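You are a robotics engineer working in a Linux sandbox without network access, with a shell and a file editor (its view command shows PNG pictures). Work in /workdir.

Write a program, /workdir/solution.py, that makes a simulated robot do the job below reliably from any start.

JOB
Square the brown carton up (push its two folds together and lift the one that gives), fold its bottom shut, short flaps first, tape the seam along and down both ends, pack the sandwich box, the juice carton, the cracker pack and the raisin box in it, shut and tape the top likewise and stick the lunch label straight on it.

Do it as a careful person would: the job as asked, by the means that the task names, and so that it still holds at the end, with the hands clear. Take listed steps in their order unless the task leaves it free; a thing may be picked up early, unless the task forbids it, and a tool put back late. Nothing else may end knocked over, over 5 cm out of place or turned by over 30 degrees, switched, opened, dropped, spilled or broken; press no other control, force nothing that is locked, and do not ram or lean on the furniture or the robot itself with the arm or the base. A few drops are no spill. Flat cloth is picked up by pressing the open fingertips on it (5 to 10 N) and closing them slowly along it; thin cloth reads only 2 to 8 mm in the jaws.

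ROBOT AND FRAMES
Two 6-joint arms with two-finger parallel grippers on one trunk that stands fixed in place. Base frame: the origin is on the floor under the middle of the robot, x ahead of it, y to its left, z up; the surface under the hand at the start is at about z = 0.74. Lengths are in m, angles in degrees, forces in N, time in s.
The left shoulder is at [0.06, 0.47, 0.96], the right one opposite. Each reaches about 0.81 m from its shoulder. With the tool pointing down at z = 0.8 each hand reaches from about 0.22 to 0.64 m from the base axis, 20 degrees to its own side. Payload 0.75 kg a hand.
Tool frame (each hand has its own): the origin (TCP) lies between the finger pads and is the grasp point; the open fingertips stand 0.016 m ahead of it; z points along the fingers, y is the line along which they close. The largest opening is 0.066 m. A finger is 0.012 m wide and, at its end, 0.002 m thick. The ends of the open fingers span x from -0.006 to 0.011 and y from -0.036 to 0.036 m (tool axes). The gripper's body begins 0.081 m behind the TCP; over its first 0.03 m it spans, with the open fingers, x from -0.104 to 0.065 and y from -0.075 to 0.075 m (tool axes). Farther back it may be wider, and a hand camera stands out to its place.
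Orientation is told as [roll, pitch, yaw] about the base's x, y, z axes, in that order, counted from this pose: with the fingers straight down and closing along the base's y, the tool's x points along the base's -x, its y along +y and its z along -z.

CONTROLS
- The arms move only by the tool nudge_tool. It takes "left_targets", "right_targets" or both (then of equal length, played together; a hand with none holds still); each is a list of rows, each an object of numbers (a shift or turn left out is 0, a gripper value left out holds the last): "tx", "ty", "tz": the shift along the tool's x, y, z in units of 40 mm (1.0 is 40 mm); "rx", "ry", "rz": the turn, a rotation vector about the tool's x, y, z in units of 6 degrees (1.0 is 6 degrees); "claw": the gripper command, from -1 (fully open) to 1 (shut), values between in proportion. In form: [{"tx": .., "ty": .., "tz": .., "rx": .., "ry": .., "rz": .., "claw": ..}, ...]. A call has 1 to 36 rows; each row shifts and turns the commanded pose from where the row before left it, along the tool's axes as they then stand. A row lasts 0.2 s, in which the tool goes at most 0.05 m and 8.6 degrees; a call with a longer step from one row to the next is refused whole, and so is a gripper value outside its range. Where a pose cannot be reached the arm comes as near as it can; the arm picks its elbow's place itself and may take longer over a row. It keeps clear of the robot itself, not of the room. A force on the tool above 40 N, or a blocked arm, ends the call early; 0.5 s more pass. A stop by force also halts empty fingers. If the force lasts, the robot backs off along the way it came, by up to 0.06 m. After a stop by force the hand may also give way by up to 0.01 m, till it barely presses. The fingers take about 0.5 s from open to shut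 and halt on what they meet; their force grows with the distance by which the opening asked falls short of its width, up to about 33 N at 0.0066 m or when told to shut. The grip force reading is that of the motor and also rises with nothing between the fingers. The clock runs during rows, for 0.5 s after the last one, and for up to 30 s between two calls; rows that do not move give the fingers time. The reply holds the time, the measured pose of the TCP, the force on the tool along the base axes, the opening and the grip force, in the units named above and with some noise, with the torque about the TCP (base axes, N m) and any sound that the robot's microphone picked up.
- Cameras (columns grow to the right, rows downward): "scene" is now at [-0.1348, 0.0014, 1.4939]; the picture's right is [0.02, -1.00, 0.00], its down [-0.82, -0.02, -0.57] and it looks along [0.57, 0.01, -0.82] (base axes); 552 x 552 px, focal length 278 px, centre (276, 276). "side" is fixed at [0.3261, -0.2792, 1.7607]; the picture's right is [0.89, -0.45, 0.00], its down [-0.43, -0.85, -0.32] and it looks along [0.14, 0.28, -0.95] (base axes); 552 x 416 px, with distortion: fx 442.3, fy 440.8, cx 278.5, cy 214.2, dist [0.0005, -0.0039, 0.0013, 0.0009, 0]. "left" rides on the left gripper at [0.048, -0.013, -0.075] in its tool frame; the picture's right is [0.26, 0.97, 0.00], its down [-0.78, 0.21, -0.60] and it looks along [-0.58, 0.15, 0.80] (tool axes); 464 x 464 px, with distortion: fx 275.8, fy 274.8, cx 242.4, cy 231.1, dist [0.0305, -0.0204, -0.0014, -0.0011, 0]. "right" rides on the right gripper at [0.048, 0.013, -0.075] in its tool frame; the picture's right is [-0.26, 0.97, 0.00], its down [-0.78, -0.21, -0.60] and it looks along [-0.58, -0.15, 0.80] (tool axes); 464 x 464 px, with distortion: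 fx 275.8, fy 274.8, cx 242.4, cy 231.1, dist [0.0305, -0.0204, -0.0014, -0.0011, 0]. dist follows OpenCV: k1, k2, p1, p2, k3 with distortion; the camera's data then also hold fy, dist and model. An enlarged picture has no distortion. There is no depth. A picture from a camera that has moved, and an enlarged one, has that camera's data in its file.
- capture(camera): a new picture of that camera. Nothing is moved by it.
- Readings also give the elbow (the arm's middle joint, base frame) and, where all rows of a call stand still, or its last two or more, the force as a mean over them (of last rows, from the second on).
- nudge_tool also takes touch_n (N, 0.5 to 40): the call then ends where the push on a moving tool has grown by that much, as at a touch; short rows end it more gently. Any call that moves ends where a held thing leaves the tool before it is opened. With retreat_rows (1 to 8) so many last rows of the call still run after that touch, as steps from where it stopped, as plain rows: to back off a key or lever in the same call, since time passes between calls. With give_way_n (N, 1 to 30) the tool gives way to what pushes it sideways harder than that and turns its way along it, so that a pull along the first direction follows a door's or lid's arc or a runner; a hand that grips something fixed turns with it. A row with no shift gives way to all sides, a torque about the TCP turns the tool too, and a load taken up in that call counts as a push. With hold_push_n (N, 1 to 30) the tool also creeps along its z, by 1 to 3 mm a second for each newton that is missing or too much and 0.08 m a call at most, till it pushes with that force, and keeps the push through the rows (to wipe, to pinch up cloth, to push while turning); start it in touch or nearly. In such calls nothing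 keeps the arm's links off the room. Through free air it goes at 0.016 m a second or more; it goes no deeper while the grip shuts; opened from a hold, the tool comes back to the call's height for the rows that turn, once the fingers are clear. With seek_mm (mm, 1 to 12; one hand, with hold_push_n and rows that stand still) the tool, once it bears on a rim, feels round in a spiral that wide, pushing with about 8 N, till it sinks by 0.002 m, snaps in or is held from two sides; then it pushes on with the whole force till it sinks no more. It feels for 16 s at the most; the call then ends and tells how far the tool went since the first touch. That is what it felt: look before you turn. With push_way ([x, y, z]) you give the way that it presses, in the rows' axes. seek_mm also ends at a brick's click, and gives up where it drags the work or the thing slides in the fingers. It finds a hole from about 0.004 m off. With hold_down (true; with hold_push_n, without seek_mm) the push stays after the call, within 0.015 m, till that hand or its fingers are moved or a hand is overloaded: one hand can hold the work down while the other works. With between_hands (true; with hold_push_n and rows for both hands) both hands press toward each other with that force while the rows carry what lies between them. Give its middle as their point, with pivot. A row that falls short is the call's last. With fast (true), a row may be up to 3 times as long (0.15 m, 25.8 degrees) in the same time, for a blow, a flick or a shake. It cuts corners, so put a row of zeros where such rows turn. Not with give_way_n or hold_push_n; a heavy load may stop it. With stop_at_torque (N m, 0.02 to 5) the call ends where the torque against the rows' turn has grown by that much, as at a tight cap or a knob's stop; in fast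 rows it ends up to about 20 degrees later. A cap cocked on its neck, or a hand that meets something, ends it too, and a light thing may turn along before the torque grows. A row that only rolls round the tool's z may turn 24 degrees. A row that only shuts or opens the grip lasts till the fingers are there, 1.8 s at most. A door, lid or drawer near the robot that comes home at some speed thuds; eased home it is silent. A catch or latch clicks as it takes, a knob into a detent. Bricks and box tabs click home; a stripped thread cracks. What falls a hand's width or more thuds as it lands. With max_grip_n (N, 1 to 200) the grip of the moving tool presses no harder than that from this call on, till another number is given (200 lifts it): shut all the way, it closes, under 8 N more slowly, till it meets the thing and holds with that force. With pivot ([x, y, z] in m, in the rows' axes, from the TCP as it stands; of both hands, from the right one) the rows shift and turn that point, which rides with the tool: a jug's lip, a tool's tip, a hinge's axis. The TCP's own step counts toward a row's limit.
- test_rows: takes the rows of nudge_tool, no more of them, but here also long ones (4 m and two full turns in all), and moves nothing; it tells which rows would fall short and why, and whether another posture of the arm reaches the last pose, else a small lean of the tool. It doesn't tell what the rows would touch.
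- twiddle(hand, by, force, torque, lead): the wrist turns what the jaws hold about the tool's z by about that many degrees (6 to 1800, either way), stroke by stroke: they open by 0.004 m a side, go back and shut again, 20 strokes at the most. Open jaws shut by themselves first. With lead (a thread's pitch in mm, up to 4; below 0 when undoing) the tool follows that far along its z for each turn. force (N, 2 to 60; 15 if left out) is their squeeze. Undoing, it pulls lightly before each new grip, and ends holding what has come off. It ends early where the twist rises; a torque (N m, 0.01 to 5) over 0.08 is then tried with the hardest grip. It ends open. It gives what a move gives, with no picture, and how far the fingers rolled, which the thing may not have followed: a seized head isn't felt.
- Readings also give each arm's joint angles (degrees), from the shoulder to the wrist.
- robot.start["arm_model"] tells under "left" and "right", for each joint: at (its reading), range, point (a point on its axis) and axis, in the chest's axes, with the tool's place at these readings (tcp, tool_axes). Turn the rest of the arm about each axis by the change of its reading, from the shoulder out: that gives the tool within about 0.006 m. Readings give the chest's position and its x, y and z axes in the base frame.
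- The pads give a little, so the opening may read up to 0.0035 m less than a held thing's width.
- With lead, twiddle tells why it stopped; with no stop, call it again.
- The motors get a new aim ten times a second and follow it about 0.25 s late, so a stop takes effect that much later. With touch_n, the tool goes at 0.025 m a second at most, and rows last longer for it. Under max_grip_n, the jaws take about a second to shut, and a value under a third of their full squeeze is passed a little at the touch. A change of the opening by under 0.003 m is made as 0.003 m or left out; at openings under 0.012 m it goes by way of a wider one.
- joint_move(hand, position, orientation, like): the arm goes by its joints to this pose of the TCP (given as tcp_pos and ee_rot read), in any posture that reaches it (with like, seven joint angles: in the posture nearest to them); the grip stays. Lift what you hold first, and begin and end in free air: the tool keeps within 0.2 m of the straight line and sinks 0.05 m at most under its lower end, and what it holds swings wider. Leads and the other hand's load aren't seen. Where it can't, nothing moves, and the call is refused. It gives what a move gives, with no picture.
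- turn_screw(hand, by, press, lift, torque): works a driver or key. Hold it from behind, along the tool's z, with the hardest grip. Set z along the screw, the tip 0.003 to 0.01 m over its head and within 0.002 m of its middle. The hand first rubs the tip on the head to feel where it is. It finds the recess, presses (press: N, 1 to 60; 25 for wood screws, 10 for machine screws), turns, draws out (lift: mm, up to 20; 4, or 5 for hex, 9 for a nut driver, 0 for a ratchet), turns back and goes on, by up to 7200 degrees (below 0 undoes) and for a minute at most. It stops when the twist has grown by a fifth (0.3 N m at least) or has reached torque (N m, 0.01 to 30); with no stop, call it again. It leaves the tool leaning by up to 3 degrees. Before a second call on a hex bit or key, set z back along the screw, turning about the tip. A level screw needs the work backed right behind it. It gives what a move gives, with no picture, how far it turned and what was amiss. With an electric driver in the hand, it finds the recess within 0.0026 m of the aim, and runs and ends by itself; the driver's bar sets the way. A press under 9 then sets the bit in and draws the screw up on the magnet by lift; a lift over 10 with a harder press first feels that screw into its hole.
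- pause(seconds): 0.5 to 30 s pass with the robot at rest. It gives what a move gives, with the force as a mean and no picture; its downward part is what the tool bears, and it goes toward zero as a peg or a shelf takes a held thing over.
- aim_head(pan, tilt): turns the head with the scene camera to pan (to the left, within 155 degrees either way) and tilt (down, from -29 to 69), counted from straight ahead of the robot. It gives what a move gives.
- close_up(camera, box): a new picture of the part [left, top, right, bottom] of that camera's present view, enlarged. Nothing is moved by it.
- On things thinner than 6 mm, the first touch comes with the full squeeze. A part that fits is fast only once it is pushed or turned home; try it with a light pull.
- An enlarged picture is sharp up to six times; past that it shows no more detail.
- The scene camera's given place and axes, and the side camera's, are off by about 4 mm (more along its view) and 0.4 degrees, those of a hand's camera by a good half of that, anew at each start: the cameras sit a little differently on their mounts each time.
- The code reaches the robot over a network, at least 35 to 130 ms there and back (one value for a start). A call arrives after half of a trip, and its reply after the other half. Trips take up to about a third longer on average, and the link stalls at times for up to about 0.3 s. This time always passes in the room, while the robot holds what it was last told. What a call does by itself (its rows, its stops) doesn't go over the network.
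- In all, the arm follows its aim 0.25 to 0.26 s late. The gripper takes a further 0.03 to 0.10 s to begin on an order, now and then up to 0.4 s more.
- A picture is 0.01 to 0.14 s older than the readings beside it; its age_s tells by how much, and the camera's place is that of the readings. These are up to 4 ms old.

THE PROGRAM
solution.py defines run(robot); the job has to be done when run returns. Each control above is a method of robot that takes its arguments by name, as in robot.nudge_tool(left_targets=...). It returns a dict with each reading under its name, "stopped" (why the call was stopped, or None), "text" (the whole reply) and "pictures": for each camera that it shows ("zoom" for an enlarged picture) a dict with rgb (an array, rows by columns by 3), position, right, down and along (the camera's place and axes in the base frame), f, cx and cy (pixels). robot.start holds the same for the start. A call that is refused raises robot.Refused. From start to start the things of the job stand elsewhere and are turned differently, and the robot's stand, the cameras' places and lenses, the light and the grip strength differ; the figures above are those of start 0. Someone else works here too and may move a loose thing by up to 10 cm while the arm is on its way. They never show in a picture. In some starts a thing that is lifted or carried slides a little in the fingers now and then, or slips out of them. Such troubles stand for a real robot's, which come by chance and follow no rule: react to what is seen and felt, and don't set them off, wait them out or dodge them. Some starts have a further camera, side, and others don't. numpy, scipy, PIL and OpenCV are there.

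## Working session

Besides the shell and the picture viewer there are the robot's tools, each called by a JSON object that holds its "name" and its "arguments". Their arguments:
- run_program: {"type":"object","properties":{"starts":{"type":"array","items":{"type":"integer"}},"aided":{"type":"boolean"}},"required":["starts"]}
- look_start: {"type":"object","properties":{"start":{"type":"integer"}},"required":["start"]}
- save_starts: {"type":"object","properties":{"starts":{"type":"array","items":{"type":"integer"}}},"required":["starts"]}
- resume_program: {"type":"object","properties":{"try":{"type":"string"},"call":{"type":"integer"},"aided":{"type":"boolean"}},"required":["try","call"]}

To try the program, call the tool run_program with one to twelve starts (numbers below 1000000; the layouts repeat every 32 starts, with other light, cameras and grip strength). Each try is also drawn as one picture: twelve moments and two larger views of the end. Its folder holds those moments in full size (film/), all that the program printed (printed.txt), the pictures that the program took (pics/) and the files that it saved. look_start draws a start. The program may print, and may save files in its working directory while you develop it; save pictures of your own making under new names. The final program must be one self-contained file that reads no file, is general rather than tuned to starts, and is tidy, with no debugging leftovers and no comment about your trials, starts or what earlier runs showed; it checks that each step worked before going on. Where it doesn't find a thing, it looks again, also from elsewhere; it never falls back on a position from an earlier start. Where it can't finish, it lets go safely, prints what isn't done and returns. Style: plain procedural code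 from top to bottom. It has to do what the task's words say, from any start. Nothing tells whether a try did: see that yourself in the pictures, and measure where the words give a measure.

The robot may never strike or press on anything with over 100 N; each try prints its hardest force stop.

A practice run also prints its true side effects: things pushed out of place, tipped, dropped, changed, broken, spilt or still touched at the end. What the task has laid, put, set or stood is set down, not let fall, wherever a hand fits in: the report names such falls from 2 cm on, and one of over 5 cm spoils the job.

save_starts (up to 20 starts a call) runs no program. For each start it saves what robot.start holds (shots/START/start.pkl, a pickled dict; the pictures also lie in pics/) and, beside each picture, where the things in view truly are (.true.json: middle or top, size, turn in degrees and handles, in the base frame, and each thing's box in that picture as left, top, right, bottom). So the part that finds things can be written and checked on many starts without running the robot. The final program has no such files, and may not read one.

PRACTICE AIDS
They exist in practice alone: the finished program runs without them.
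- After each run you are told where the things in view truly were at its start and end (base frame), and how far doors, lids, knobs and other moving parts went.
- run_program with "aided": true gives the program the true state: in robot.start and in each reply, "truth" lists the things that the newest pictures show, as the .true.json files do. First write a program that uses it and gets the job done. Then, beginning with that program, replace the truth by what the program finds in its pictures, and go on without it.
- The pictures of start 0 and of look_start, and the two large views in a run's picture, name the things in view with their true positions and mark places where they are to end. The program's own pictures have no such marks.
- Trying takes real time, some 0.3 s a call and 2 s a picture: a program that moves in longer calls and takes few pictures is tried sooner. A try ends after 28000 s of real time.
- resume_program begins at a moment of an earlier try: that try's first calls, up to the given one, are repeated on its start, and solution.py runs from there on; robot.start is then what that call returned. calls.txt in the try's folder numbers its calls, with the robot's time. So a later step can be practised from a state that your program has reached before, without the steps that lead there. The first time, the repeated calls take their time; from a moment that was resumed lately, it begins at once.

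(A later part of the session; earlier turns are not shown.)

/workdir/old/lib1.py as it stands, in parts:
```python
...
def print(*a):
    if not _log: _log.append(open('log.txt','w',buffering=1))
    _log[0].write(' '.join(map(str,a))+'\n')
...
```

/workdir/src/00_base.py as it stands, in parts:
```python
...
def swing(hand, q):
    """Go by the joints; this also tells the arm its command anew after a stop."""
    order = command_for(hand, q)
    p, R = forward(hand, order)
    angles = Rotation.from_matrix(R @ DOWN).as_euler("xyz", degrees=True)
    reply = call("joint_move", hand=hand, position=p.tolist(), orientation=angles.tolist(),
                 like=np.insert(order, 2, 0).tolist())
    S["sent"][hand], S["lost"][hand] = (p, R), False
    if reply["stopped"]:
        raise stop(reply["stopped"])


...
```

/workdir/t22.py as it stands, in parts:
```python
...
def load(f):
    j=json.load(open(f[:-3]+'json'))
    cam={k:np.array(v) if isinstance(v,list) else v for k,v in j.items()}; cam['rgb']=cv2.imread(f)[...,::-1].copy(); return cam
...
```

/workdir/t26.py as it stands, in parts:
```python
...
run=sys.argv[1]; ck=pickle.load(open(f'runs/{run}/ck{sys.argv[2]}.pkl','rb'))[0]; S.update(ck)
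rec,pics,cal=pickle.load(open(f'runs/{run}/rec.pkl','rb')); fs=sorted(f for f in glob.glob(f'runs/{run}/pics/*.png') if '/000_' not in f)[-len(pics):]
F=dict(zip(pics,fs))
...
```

{"name": "run_program", "arguments": {"starts": [28,29,30,31,1004,2021]}}

```text
start 28: the program ran to its end; ended at 998 s after 517 calls; force stops 0; side effects: none; picture: runs/112_start28/film.png
truly, at the start (base frame, m): brown carton middle [0.416, -0.002, 0.742], turned -76.0 degrees; sandwich box middle [0.518, 0.458, 0.764], turned 2.0 degrees; brown carton inside top [0.373, -0.012, 0.819], turned -76.0 degrees; juice carton middle [0.521, 0.38, 0.763], turned 2.0 degrees; cracker pack middle [0.524, 0.307, 0.758], turned 2.0 degrees; raisin box middle [0.526, 0.237, 0.755], turned 2.0 degrees; lunch label middle [0.51, -0.308, 0.815], turned -113.0 degrees; brown carton left bottom flap middle [0.326, 0.008, 0.749], turned to 0.0 degrees (shut 90.0, open 0.0); brown carton front bottom flap middle [0.33, -0.023, 0.742], turned to 0.0 degrees (shut 90.0, open 0.0); brown carton left wall middle [0.409, 0.027, 0.749], turned to 2.0 degrees (shut 90.0, open 0.0); brown carton back bottom flap middle [0.365, -0.168, 0.751], turned to 0.4 degrees (shut 90.0, open 0.0); brown carton left top flap middle [0.492, 0.047, 0.749], turned to 0.0 degrees (shut 90.0, open 0.0); lunch tray middle [0.522, 0.35, 0.745], turned 2.0 degrees; brown carton back wall middle [0.451, -0.148, 0.751], turned to 178.0 degrees (shut 90.0, open 0.0); brown carton front top flap middle [0.502, 0.019, 0.742], turned to 0.0 degrees (shut 90.0, open 0.0); brown carton back top flap middle [0.538, -0.127, 0.751], turned to 0.0 degrees (shut 90.0, open 0.0)
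truly, at the end (base frame, m): brown carton middle [0.391, 0.02, 0.792], turned -30.0 degrees; sandwich box middle [0.301, -0.01, 0.767], turned 59.0 degrees; brown carton inside top [0.352, -0.047, 0.748], turned -30.0 degrees; juice carton middle [0.413, -0.071, 0.766], turned 58.0 degrees; cracker pack middle [0.363, -0.036, 0.757], turned 59.0 degrees; raisin box middle [0.373, -0.019, 0.782], turned 58.0 degrees; lunch label middle [0.35, -0.069, 0.845], turned -120.0 degrees; red tape gun middle [0.343, -0.391, 0.769], turned -91.0 degrees; brown carton back wall middle [0.319, -0.117, 0.792], turned to 92.5 degrees (shut 90.0, open 0.0); brown carton back top flap middle [0.338, -0.084, 0.843], turned to 90.1 degrees (shut 90.0, open 0.0); label feeder middle [0.534, -0.318, 0.777], turned -113.0 degrees
truly, parts that move: brown carton left bottom flap turns from 90 (shut) to 0 (open) degrees: 0 at the start, 0 to 135.4 on the way, 89.7 at the end; brown carton front bottom flap turns from 90 (shut) to 0 (open) degrees: 0 at the start, -1.4 to 90.3 on the way, 90 at the end; brown carton left wall turns from 90 (shut) to 0 (open) degrees: 2 at the start, 2 to 135 on the way, 87.5 at the end; brown carton back bottom flap turns from 90 (shut) to 0 (open) degrees: 0.4 at the start, 0.4 to 90.4 on the way, 90 at the end; brown carton left top flap turns from 90 (shut) to 0 (open) degrees: 0 at the start, 0 to 123 on the way, 89.9 at the end; brown carton back wall turns from 90 (shut) to 0 (open) degrees: 178 at the start, 45 to 178 on the way, 92.5 at the end; brown carton front top flap turns from 90 (shut) to 0 (open) degrees: 0 at the start, 0 to 90.3 on the way, 90.2 at the end; brown carton back top flap turns from 90 (shut) to 0 (open) degrees: 0 at the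 start, -1.3 to 90.3 on the way, 90.1 at the end
The carton is packed, taped and labelled.

start 29: the program ran to its end; ended at 1011 s after 531 calls; force stops 0; side effects: none; picture: runs/112_start29/film.png
truly, at the start (base frame, m): brown carton middle [0.455, 0.03, 0.742], turned -93.0 degrees; sandwich box middle [0.411, 0.453, 0.764], turned 21.0 degrees; brown carton inside top [0.411, 0.032, 0.819], turned -93.0 degrees; juice carton middle [0.439, 0.381, 0.763], turned 21.0 degrees; cracker pack middle [0.466, 0.313, 0.758], turned 21.0 degrees; raisin box middle [0.491, 0.248, 0.755], turned 21.0 degrees; lunch label middle [0.508, -0.331, 0.815], turned -84.0 degrees; brown carton back bottom flap middle [0.359, -0.115, 0.751], turned to 0.1 degrees (shut 90.0, open 0.0); lunch tray middle [0.45, 0.353, 0.745], turned 21.0 degrees; brown carton front bottom flap middle [0.366, 0.034, 0.742], turned to 0.0 degrees (shut 90.0, open 0.0); brown carton left bottom flap middle [0.372, 0.064, 0.749], turned to 0.0 degrees (shut 90.0, open 0.0); brown carton back wall middle [0.448, -0.12, 0.751], turned to 178.0 degrees (shut 90.0, open 0.0); brown carton left wall middle [0.457, 0.06, 0.749], turned to 2.0 degrees (shut 90.0, open 0.0); brown carton back top flap middle [0.536, -0.124, 0.751], turned to 0.0 degrees (shut 90.0, open 0.0); brown carton left top flap middle [0.541, 0.056, 0.749], turned to 0.0 degrees (shut 90.0, open 0.0); brown carton front top flap middle [0.544, 0.026, 0.742], turned to 0.0 degrees (shut 90.0, open 0.0)
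truly, at the end (base frame, m): brown carton middle [0.382, 0.014, 0.792], turned -29.0 degrees; sandwich box middle [0.295, -0.017, 0.767], turned 59.0 degrees; juice carton middle [0.404, -0.076, 0.766], turned 61.0 degrees; cracker pack middle [0.355, -0.043, 0.757], turned 60.0 degrees; raisin box middle [0.365, -0.027, 0.782], turned 61.0 degrees; lunch label middle [0.337, -0.07, 0.845], turned -118.0 degrees; red tape gun middle [0.338, -0.333, 0.769], turned -87.0 degrees; lunch tray middle [0.45, 0.353, 0.745], turned 21.0 degrees; brown carton back wall middle [0.313, -0.123, 0.792], turned to 92.0 degrees (shut 90.0, open 0.0); brown carton back top flap middle [0.332, -0.09, 0.843], turned to 90.2 degrees (shut 90.0, open 0.0)
truly, parts that move: brown carton back bottom flap turns from 90 (shut) to 0 (open) degrees: 0.1 at the start, -0.2 to 90.4 on the way, 90 at the end; brown carton front bottom flap turns from 90 (shut) to 0 (open) degrees: 0 at the start, -1.4 to 90.3 on the way, 90 at the end; brown carton left bottom flap turns from 90 (shut) to 0 (open) degrees: 0 at the start, 0 to 133.1 on the way, 89.7 at the end; brown carton back wall turns from 90 (shut) to 0 (open) degrees: 178 at the start, 45 to 178 on the way, 92 at the end; brown carton left wall turns from 90 (shut) to 0 (open) degrees: 2 at the start, 2 to 135 on the way, 88 at the end; brown carton back top flap turns from 90 (shut) to 0 (open) degrees: 0 at the start, -1.4 to 90.3 on the way, 90.2 at the end; brown carton left top flap turns from 90 (shut) to 0 (open) degrees: 0 at the start, 0 to 122.2 on the way, 89.9 at the end; brown carton front top flap turns from 90 (shut) to 0 (open) degrees: 0 at the start, 0 to 90.4 on the way, 90.2 at the end
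The carton is packed, taped and labelled.

start 30: the program ran to its end; ended at 1046 s after 521 calls; force stops 0; side effects: none; picture: runs/112_start30/film.png
truly, at the start (base frame, m): brown carton middle [0.392, 0.09, 0.742], turned -79.0 degrees; sandwich box middle [0.564, 0.311, 0.764], turned -92.0 degrees; brown carton inside top [0.349, 0.081, 0.818], turned -79.0 degrees; juice carton middle [0.486, 0.313, 0.763], turned -92.0 degrees; cracker pack middle [0.413, 0.315, 0.758], turned -92.0 degrees; raisin box middle [0.343, 0.317, 0.755], turned -92.0 degrees; lunch label middle [0.53, -0.299, 0.815], turned -129.0 degrees; brown carton back bottom flap middle [0.334, -0.074, 0.751], turned to 0.0 degrees (shut 90.0, open 0.0); brown carton front bottom flap middle [0.305, 0.073, 0.742], turned to 0.0 degrees (shut 90.0, open 0.0); brown carton left bottom flap middle [0.303, 0.103, 0.748], turned to 0.0 degrees (shut 90.0, open 0.0); brown carton back wall middle [0.421, -0.057, 0.751], turned to 178.0 degrees (shut 90.0, open 0.0); lunch tray middle [0.456, 0.314, 0.745], turned -92.0 degrees; brown carton left wall middle [0.386, 0.12, 0.748], turned to 2.0 degrees (shut 90.0, open 0.0); brown carton left top flap middle [0.47, 0.136, 0.748], turned to 0.0 degrees (shut 90.0, open 0.0); brown carton back top flap middle [0.509, -0.04, 0.751], turned to 0.0 degrees (shut 90.0, open 0.0); brown carton front top flap middle [0.479, 0.107, 0.742], turned to 0.0 degrees (shut 90.0, open 0.0)
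truly, at the end (base frame, m): brown carton middle [0.435, 0.027, 0.792], turned -30.0 degrees; sandwich box middle [0.343, -0.008, 0.767], turned 61.0 degrees; brown carton inside top [0.397, -0.04, 0.748], turned -30.0 degrees; juice carton middle [0.453, -0.066, 0.766], turned -120.0 degrees; cracker pack middle [0.404, -0.033, 0.757], turned -119.0 degrees; raisin box middle [0.413, -0.014, 0.782], turned -119.0 degrees; lunch label middle [0.389, -0.06, 0.845], turned -119.0 degrees; red tape gun middle [0.348, -0.34, 0.769], turned -84.0 degrees; lunch tray middle [0.456, 0.314, 0.745], turned -92.0 degrees; brown carton back wall middle [0.364, -0.109, 0.792], turned to 92.3 degrees (shut 90.0, open 0.0); brown carton back top flap middle [0.383, -0.076, 0.843], turned to 90.2 degrees (shut 90.0, open 0.0)
truly, parts that move: brown carton back bottom flap turns from 90 (shut) to 0 (open) degrees: 0 at the start, 0 to 90.3 on the way, 90 at the end; brown carton front bottom flap turns from 90 (shut) to 0 (open) degrees: 0 at the start, -2 to 90.3 on the way, 90 at the end; brown carton left bottom flap turns from 90 (shut) to 0 (open) degrees: 0 at the start, 0 to 137.5 on the way, 89.7 at the end; brown carton back wall turns from 90 (shut) to 0 (open) degrees: 178 at the start, 45 to 178 on the way, 92.3 at the end; brown carton left wall turns from 90 (shut) to 0 (open) degrees: 2 at the start, 2 to 135 on the way, 87.7 at the end; brown carton left top flap turns from 90 (shut) to 0 (open) degrees: 0 at the start, 0 to 125.4 on the way, 89.9 at the end; brown carton back top flap turns from 90 (shut) to 0 (open) degrees: 0 at the start, -1.4 to 90.3 on the way, 90.2 at the end; brown carton front top flap turns from 90 (shut) to 0 (open) degrees: 0 at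 the start, 0 to 90.3 on the way, 90.2 at the end
The carton is packed, taped and labelled.

start 31: the program ran to its end; ended at 1041 s after 542 calls; force stops 0; side effects: none; picture: runs/112_start31/film.png
truly, at the start (base frame, m): brown carton middle [0.313, 0.112, 0.742], turned -75.0 degrees; sandwich box middle [0.348, 0.532, 0.764], turned 20.0 degrees; brown carton inside top [0.27, 0.101, 0.818], turned -75.0 degrees; juice carton middle [0.374, 0.459, 0.763], turned 20.0 degrees; cracker pack middle [0.399, 0.391, 0.758], turned 20.0 degrees; raisin box middle [0.423, 0.325, 0.755], turned 20.0 degrees; lunch label middle [0.425, -0.216, 0.815], turned -105.0 degrees; brown carton back bottom flap middle [0.265, -0.056, 0.751], turned to 0.0 degrees (shut 90.0, open 0.0); brown carton back wall middle [0.351, -0.033, 0.751], turned to 178.0 degrees (shut 90.0, open 0.0); lunch tray middle [0.385, 0.431, 0.745], turned 20.0 degrees; brown carton front bottom flap middle [0.227, 0.089, 0.742], turned to 0.0 degrees (shut 90.0, open 0.0); brown carton left bottom flap middle [0.223, 0.12, 0.748], turned to 0.0 degrees (shut 90.0, open 0.0); brown carton left wall middle [0.306, 0.141, 0.748], turned to 2.0 degrees (shut 90.0, open 0.0); brown carton back top flap middle [0.437, -0.011, 0.751], turned to 0.0 degrees (shut 90.0, open 0.0); brown carton front top flap middle [0.399, 0.134, 0.742], turned to 0.0 degrees (shut 90.0, open 0.0); brown carton left top flap middle [0.388, 0.162, 0.748], turned to 0.0 degrees (shut 90.0, open 0.0)
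truly, at the end (base frame, m): brown carton middle [0.37, 0.052, 0.792], turned -29.0 degrees; sandwich box middle [0.283, 0.023, 0.767], turned 59.0 degrees; brown carton inside top [0.333, -0.015, 0.748], turned -29.0 degrees; juice carton middle [0.39, -0.042, 0.766], turned -120.0 degrees; cracker pack middle [0.342, -0.007, 0.757], turned 60.0 degrees; raisin box middle [0.354, 0.016, 0.782], turned 60.0 degrees; lunch label middle [0.322, -0.027, 0.845], turned -119.0 degrees; red tape gun middle [0.28, -0.315, 0.769], turned -90.0 degrees; lunch tray middle [0.385, 0.431, 0.745], turned 20.0 degrees; cane basket middle [0.495, -0.478, 0.76], turned -90.0 degrees; label feeder middle [0.45, -0.223, 0.777], turned -105.0 degrees; red napkin middle [0.523, -0.495, 0.765], its own corners [[0.47, -0.403, 0.746], [0.47, -0.548, 0.747], [0.55, -0.587, 0.789], [0.584, -0.407, 0.746]], 35% lying open; brown carton back wall middle [0.301, -0.085, 0.792], turned to 92.3 degrees (shut 90.0, open 0.0); brown carton back top flap middle [0.319, -0.051, 0.843], turned to 90.2 degrees (shut 90.0, open 0.0)
truly, parts that move: brown carton back bottom flap turns from 90 (shut) to 0 (open) degrees: 0 at the start, 0 to 90.4 on the way, 90 at the end; brown carton back wall turns from 90 (shut) to 0 (open) degrees: 178 at the start, 45 to 178 on the way, 92.3 at the end; brown carton front bottom flap turns from 90 (shut) to 0 (open) degrees: 0 at the start, -1.9 to 90.3 on the way, 90 at the end; brown carton left bottom flap turns from 90 (shut) to 0 (open) degrees: 0 at the start, 0 to 131.2 on the way, 89.7 at the end; brown carton left wall turns from 90 (shut) to 0 (open) degrees: 2 at the start, 2 to 135 on the way, 87.7 at the end; brown carton back top flap turns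 from 90 (shut) to 0 (open) degrees: 0 at the start, -1.4 to 90.3 on the way, 90.2 at the end; brown carton front top flap turns from 90 (shut) to 0 (open) degrees: 0 at the start, -0.8 to 90.4 on the way, 90.2 at the end; brown carton left top flap turns from 90 (shut) to 0 (open) degrees: 0 at the start, 0 to 123.9 on the way, 89.9 at the end
The carton is packed, taped and labelled.

start 1004: the program ran to its end; ended at 1000 s after 536 calls; force stops 0; side effects: none; picture: runs/112_start1004/film.png
truly, at the start (base frame, m): brown carton middle [0.436, 0.092, 0.742], turned -92.0 degrees; sandwich box middle [0.323, 0.487, 0.764], turned 44.0 degrees; brown carton inside top [0.391, 0.094, 0.819], turned -92.0 degrees; juice carton middle [0.378, 0.431, 0.763], turned 44.0 degrees; cracker pack middle [0.429, 0.379, 0.758], turned 44.0 degrees; raisin box middle [0.478, 0.329, 0.755], turned 44.0 degrees; lunch label middle [0.448, -0.251, 0.815], turned -96.0 degrees; brown carton back bottom flap middle [0.343, -0.055, 0.751], turned to 0.5 degrees (shut 90.0, open 0.0); lunch tray middle [0.399, 0.41, 0.745], turned 44.0 degrees; brown carton back wall middle [0.432, -0.057, 0.751], turned to 178.0 degrees (shut 90.0, open 0.0); brown carton front bottom flap middle [0.347, 0.095, 0.742], turned to 0.0 degrees (shut 90.0, open 0.0); brown carton left bottom flap middle [0.352, 0.125, 0.748], turned to 0.0 degrees (shut 90.0, open 0.0); brown carton back top flap middle [0.52, -0.06, 0.751], turned to 0.0 degrees (shut 90.0, open 0.0); brown carton left wall middle [0.437, 0.123, 0.748], turned to 2.0 degrees (shut 90.0, open 0.0); brown carton front top flap middle [0.525, 0.09, 0.742], turned to 0.0 degrees (shut 90.0, open 0.0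); brown carton left top flap middle [0.522, 0.12, 0.748], turned to 0.0 degrees (shut 90.0, open 0.0)
truly, at the end (base frame, m): brown carton middle [0.376, -0.006, 0.792], turned -35.0 degrees; sandwich box middle [0.276, -0.032, 0.767], turned 56.0 degrees; juice carton middle [0.383, -0.103, 0.766], turned 57.0 degrees; cracker pack middle [0.335, -0.065, 0.757], turned 56.0 degrees; raisin box middle [0.35, -0.043, 0.782], turned 55.0 degrees; lunch label middle [0.324, -0.083, 0.845], turned -124.0 degrees; red tape gun middle [0.312, -0.307, 0.769], turned -82.0 degrees; lunch tray middle [0.399, 0.41, 0.745], turned 44.0 degrees; brown carton back wall middle [0.293, -0.135, 0.792], turned to 91.9 degrees (shut 90.0, open 0.0); brown carton back top flap middle [0.315, -0.103, 0.843], turned to 90.2 degrees (shut 90.0, open 0.0); brown carton right top flap middle [0.39, -0.11, 0.839], turned to 89.9 degrees (shut 90.0, open 0.0); label feeder middle [0.474, -0.254, 0.777], turned -96.0 degrees
truly, parts that move: brown carton back bottom flap turns from 90 (shut) to 0 (open) degrees: 0.5 at the start, -1.5 to 90.4 on the way, 90 at the end; brown carton back wall turns from 90 (shut) to 0 (open) degrees: 178 at the start, 45 to 178 on the way, 91.9 at the end; brown carton front bottom flap turns from 90 (shut) to 0 (open) degrees: 0 at the start, -1.4 to 90.3 on the way, 90 at the end; brown carton left bottom flap turns from 90 (shut) to 0 (open) degrees: 0 at the start, 0 to 133.5 on the way, 89.7 at the end; brown carton back top flap turns from 90 (shut) to 0 (open) degrees: 0 at the start, -1.3 to 90.3 on the way, 90.2 at the end; brown carton left wall turns from 90 (shut) to 0 (open) degrees: 2 at the start, 2 to 135 on the way, 88.1 at the end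; brown carton front top flap turns from 90 (shut) to 0 (open) degrees: 0 at the start, -0.3 to 90.3 on the way, 90.2 at the end; brown carton left top flap turns from 90 (shut) to 0 (open) degrees: 0 at the start, 0 to 123.7 on the way, 89.9 at the end
The carton is packed, taped and labelled.

start 2021: the program ran to its end; ended at 1062 s after 526 calls; force stops 0; side effects: none; picture: runs/112_start2021/film.png
truly, at the start (base frame, m): brown carton middle [0.331, -0.054, 0.742], turned -115.0 degrees; sandwich box middle [0.475, 0.236, 0.764], turned -90.0 degrees; brown carton inside top [0.291, -0.035, 0.819], turned -115.0 degrees; juice carton middle [0.397, 0.237, 0.763], turned -90.0 degrees; cracker pack middle [0.324, 0.237, 0.758], turned -90.0 degrees; raisin box middle [0.254, 0.238, 0.755], turned -90.0 degrees; lunch label middle [0.438, -0.364, 0.815], turned -97.0 degrees; brown carton back wall middle [0.267, -0.19, 0.751], turned to 178.0 degrees (shut 90.0, open 0.0); brown carton back top flap middle [0.347, -0.228, 0.751], turned to 0.0 degrees (shut 90.0, open 0.0); brown carton front top flap middle [0.411, -0.092, 0.742], turned to 0.0 degrees (shut 90.0, open 0.0); brown carton left wall middle [0.344, -0.027, 0.749], turned to 2.0 degrees (shut 90.0, open 0.0); brown carton left top flap middle [0.421, -0.063, 0.749], turned to 0.0 degrees (shut 90.0, open 0.0); brown carton back bottom flap middle [0.187, -0.152, 0.751], turned to 0.0 degrees (shut 90.0, open 0.0); brown carton front bottom flap middle [0.251, -0.016, 0.742], turned to 0.0 degrees (shut 90.0, open 0.0); brown carton left bottom flap middle [0.267, 0.009, 0.749], turned to 0.0 degrees (shut 90.0, open 0.0); lunch tray middle [0.367, 0.237, 0.745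], turned -90.0 degrees
truly, at the end (base frame, m): brown carton middle [0.37, 0.004, 0.792], turned -27.0 degrees; sandwich box middle [0.278, -0.031, 0.767], turned -117.0 degrees; brown carton inside top [0.335, -0.065, 0.748], turned -27.0 degrees; juice carton middle [0.392, -0.086, 0.766], turned -118.0 degrees; cracker pack middle [0.339, -0.056, 0.757], turned -119.0 degrees; raisin box middle [0.351, -0.033, 0.782], turned 62.0 degrees; lunch label middle [0.332, -0.087, 0.845], turned -118.0 degrees; red tape gun middle [0.289, -0.443, 0.769], turned -96.0 degrees; label feeder middle [0.463, -0.367, 0.777], turned -97.0 degrees; lunch tray middle [0.367, 0.237, 0.745], turned -90.0 degrees; brown carton back wall middle [0.305, -0.136, 0.792], turned to 92.6 degrees (shut 90.0, open 0.0); brown carton back top flap middle [0.323, -0.102, 0.843], turned to 90.2 degrees (shut 90.0, open 0.0); brown carton right top flap middle [0.398, -0.099, 0.839], turned to 89.9 degrees (shut 90.0, open 0.0)
truly, parts that move: brown carton back wall turns from 90 (shut) to 0 (open) degrees: 178 at the start, 45.2 to 178 on the way, 92.6 at the end; brown carton back top flap turns from 90 (shut) to 0 (open) degrees: 0 at the start, -1.4 to 90.2 on the way, 90.2 at the end; brown carton front top flap turns from 90 (shut) to 0 (open) degrees: 0 at the start, 0 to 90.3 on the way, 90.2 at the end; brown carton left wall turns from 90 (shut) to 0 (open) degrees: 2 at the start, 2 to 134.8 on the way, 87.4 at the end; brown carton left top flap turns from 90 (shut) to 0 (open) degrees: 0 at the start, 0 to 123.8 on the way, 89.9 at the end; brown carton back bottom flap turns from 90 (shut) to 0 (open) degrees: 0 at the start, 0 to 90.4 on the way, 90 at the end; brown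 carton front bottom flap turns from 90 (shut) to 0 (open) degrees: 0 at the start, -1.3 to 90.3 on the way, 90 at the end; brown carton left bottom flap turns from 90 (shut) to 0 (open) degrees: 0 at the start, 0 to 137.2 on the way, 89.7 at the end
The carton is packed, taped and labelled.
```

```bash
cd /workdir && cat > vs.py <<'E'
import sys,os,glob,json,cv2,numpy as np
rows=[]
for run in sorted(glob.glob('runs/%s_*'%sys.argv[1])):
    pics=sorted((os.path.basename(p) for p in glob.glob(run+'/pics/*.png')),key=lambda n:int(n.split('_')[0]))
    sel=[]
    for i,n in enumerate(pics):
        if 'right' in n and int(n.split('_')[0])>100 and 'zoom' in pics[i-1]:
            c=json.load(open(run+'/pics/'+n[:-4]+'.json')); a=np.array(c['along']); p=c['position']
            if a[1]>0.2 and p[2]>0.93 and p[1]>-0.45 and p[0]>0.4: sel+=[pics[i-1],n]
    print(run,sel)
    sel=(sel[:2]+sel[-2:] if len(sel)==4 else sel[-4:])+[pics[-1]]
    ims=[]
    for n in sel:
        im=cv2.imread(run+'/pics/'+n); s=330/max(im.shape[:2]); im=cv2.resize(im,None,fx=s,fy=s,interpolation=cv2.INTER_AREA)
        c=np.zeros((330,330,3),np.uint8); c[:im.shape[0],:im.shape[1]]=im[:330,:330]
        cv2.putText(c,run.split('start')[1]+' '+n[:-4],(3,14),0,.5,(255,0,0),2); ims.append(c)
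    while len(ims)<5: ims.append(np.zeros((330,330,3),np.uint8))
    rows.append(np.hstack(ims))
cv2.imwrite('v/a.png',np.vstack(rows[:3]))
if len(rows)>3: cv2.imwrite('v/b.png',np.vstack(rows[3:6]))
E
python3 vs.py 112
```

```text
runs/112_start1004 ['249_zoom.png', '251_right.png', '294_zoom.png', '296_right.png', '491_zoom.png', '493_right.png']
runs/112_start2021 ['238_zoom.png', '240_right.png', '283_zoom.png', '285_right.png', '477_zoom.png', '479_right.png', '521_zoom.png', '523_right.png']
runs/112_start28 ['230_zoom.png', '232_right.png', '275_zoom.png', '277_right.png', '470_zoom.png', '472_right.png', '513_zoom.png', '515_right.png']
runs/112_start29 ['246_zoom.png', '248_right.png', '291_zoom.png', '293_right.png', '485_zoom.png', '487_right.png', '528_zoom.png', '530_right.png']
runs/112_start30 ['229_zoom.png', '231_right.png', '274_zoom.png', '277_right.png', '469_zoom.png', '471_right.png', '513_zoom.png', '515_right.png']
runs/112_start31 ['257_zoom.png', '259_right.png', '302_zoom.png', '304_right.png', '496_zoom.png', '498_right.png', '539_zoom.png', '541_right.png']
```

View /workdir/v/a.png

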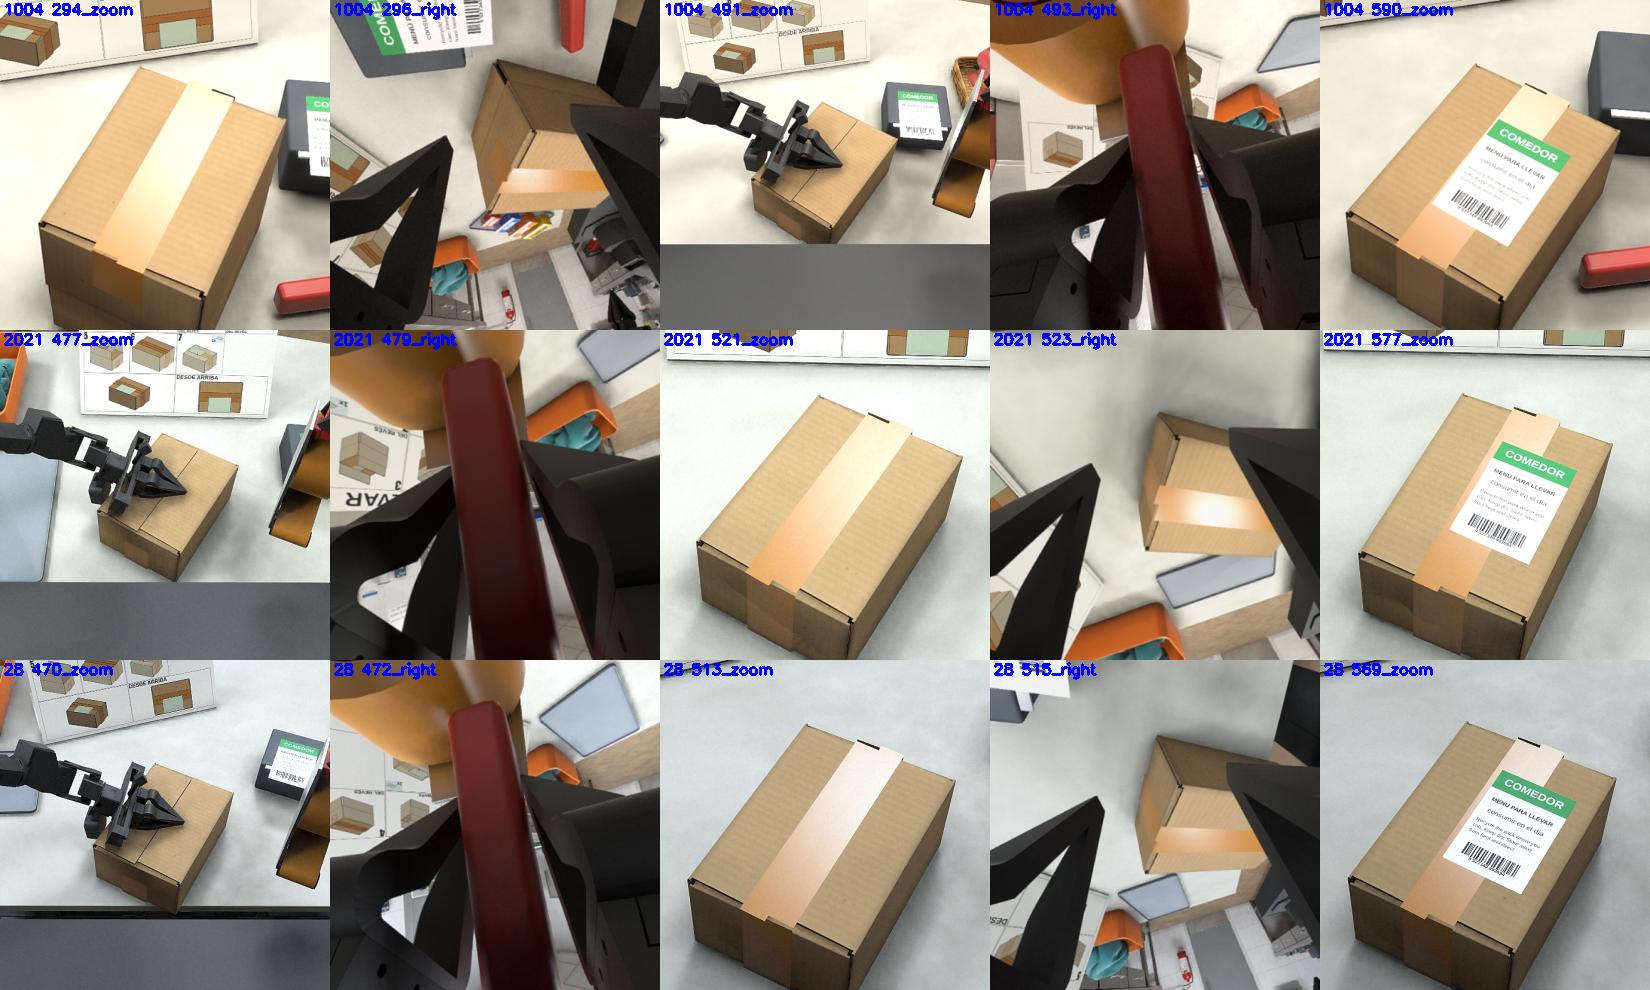

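View /workdir/v/b.png

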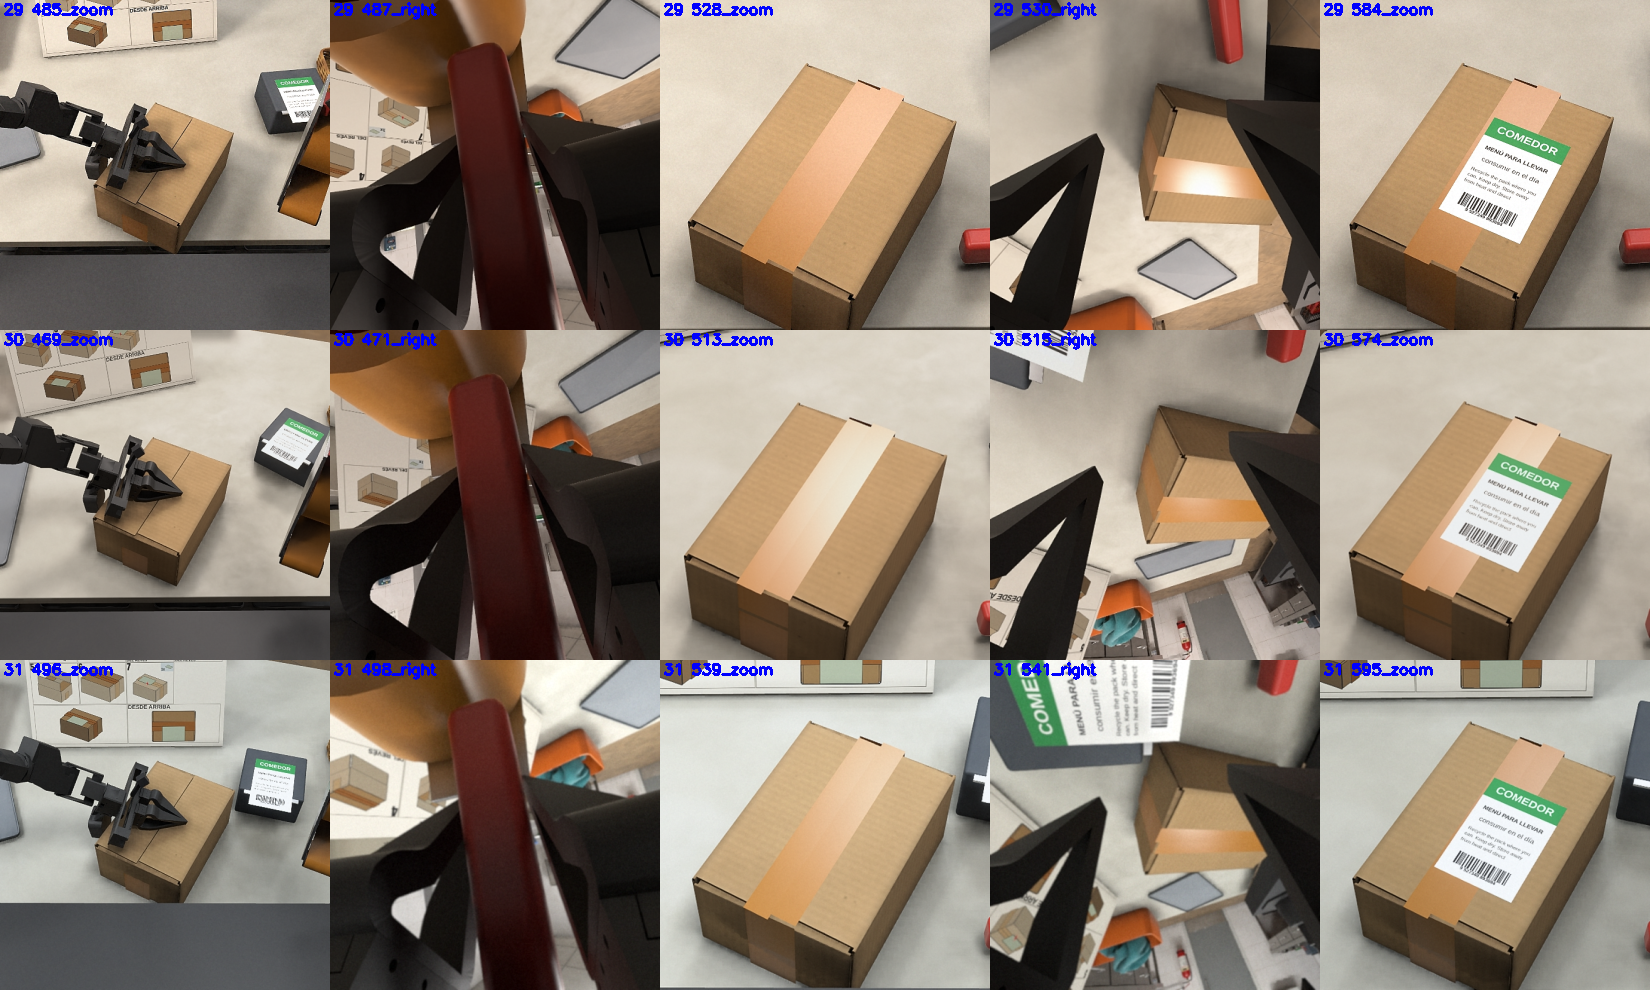

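```bash
cd /workdir && cmp solution.py old/final_2.py && echo same && wc solution.py && cat vs.py && cat sh.py && ls | head -50 && ls -d */ | head
```

```text
same
  2254  13632 101822 solution.py
import sys,os,glob,json,cv2,numpy as np
rows=[]
for run in sorted(glob.glob('runs/%s_*'%sys.argv[1])):
    pics=sorted((os.path.basename(p) for p in glob.glob(run+'/pics/*.png')),key=lambda n:int(n.split('_')[0]))
    sel=[]
    for i,n in enumerate(pics):
        if 'right' in n and int(n.split('_')[0])>100 and 'zoom' in pics[i-1]:
            c=json.load(open(run+'/pics/'+n[:-4]+'.json')); a=np.array(c['along']); p=c['position']
            if a[1]>0.2 and p[2]>0.93 and p[1]>-0.45 and p[0]>0.4: sel+=[pics[i-1],n]
    print(run,sel)
    sel=(sel[:2]+sel[-2:] if len(sel)==4 else sel[-4:])+[pics[-1]]
    ims=[]
    for n in sel:
        im=cv2.imread(run+'/pics/'+n); s=330/max(im.shape[:2]); im=cv2.resize(im,None,fx=s,fy=s,interpolation=cv2.INTER_AREA)
        c=np.zeros((330,330,3),np.uint8); c[:im.shape[0],:im.shape[1]]=im[:330,:330]
        cv2.putText(c,run.split('start')[1]+' '+n[:-4],(3,14),0,.5,(255,0,0),2); ims.append(c)
    while len(ims)<5: ims.append(np.zeros((330,330,3),np.uint8))
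    rows.append(np.hstack(ims))
cv2.imwrite('v/a.png',np.vstack(rows[:3]))
if len(rows)>3: cv2.imwrite('v/b.png',np.vstack(rows[3:6]))
import sys,cv2,numpy as np
run=sys.argv[1]; ims=[]; W=400
for n in sys.argv[2:]:
    import glob
    p=glob.glob('runs/%s/pics/%s*.png'%(run,n if '_' in n else n+'_'))+glob.glob('runs/%s/film/%s*.png'%(run,n.lstrip('f')))*n.startswith('f')
    im=cv2.imread(p[0]); s=W/max(im.shape[:2]); im=cv2.resize(im,None,fx=s,fy=s,interpolation=cv2.INTER_AREA)
    c=np.zeros((W,W,3),np.uint8); c[:im.shape[0],:im.shape[1]]=im[:W,:W]
    cv2.putText(c,n,(3,14),0,.5,(0,255,255),1); ims.append(c)
while len(ims)%4: ims.append(np.zeros((W,W,3),np.uint8))
cv2.imwrite('v/a.png',np.vstack([np.hstack(ims[i:i+4]) for i in range(0,len(ims),4)]))
__pycache__
_a.txt
_b.txt
_e.py
_t.py
ck
dev.py
dr.sh
dry.py
drylib.py
ed.py
exp.py
fin.py
lay.py
lg.sh
mk.sh
mont.py
nv.py
off.py
old
pics
pk.py
probe.py
raw.py
runs
sh.py
shots
sm.sh
solution.py
src
start0
t1.py
t10.py
t11.py
t12.py
t13.py
t14.py
t15.py
t2.py
t20.py
t21.py
t22.py
t23.py
t24.py
t25.py
t26.py
t27.py
t28.py
t3.py
__pycache__/
ck/
old/
pics/
runs/
shots/
src/
start0/
v/
```

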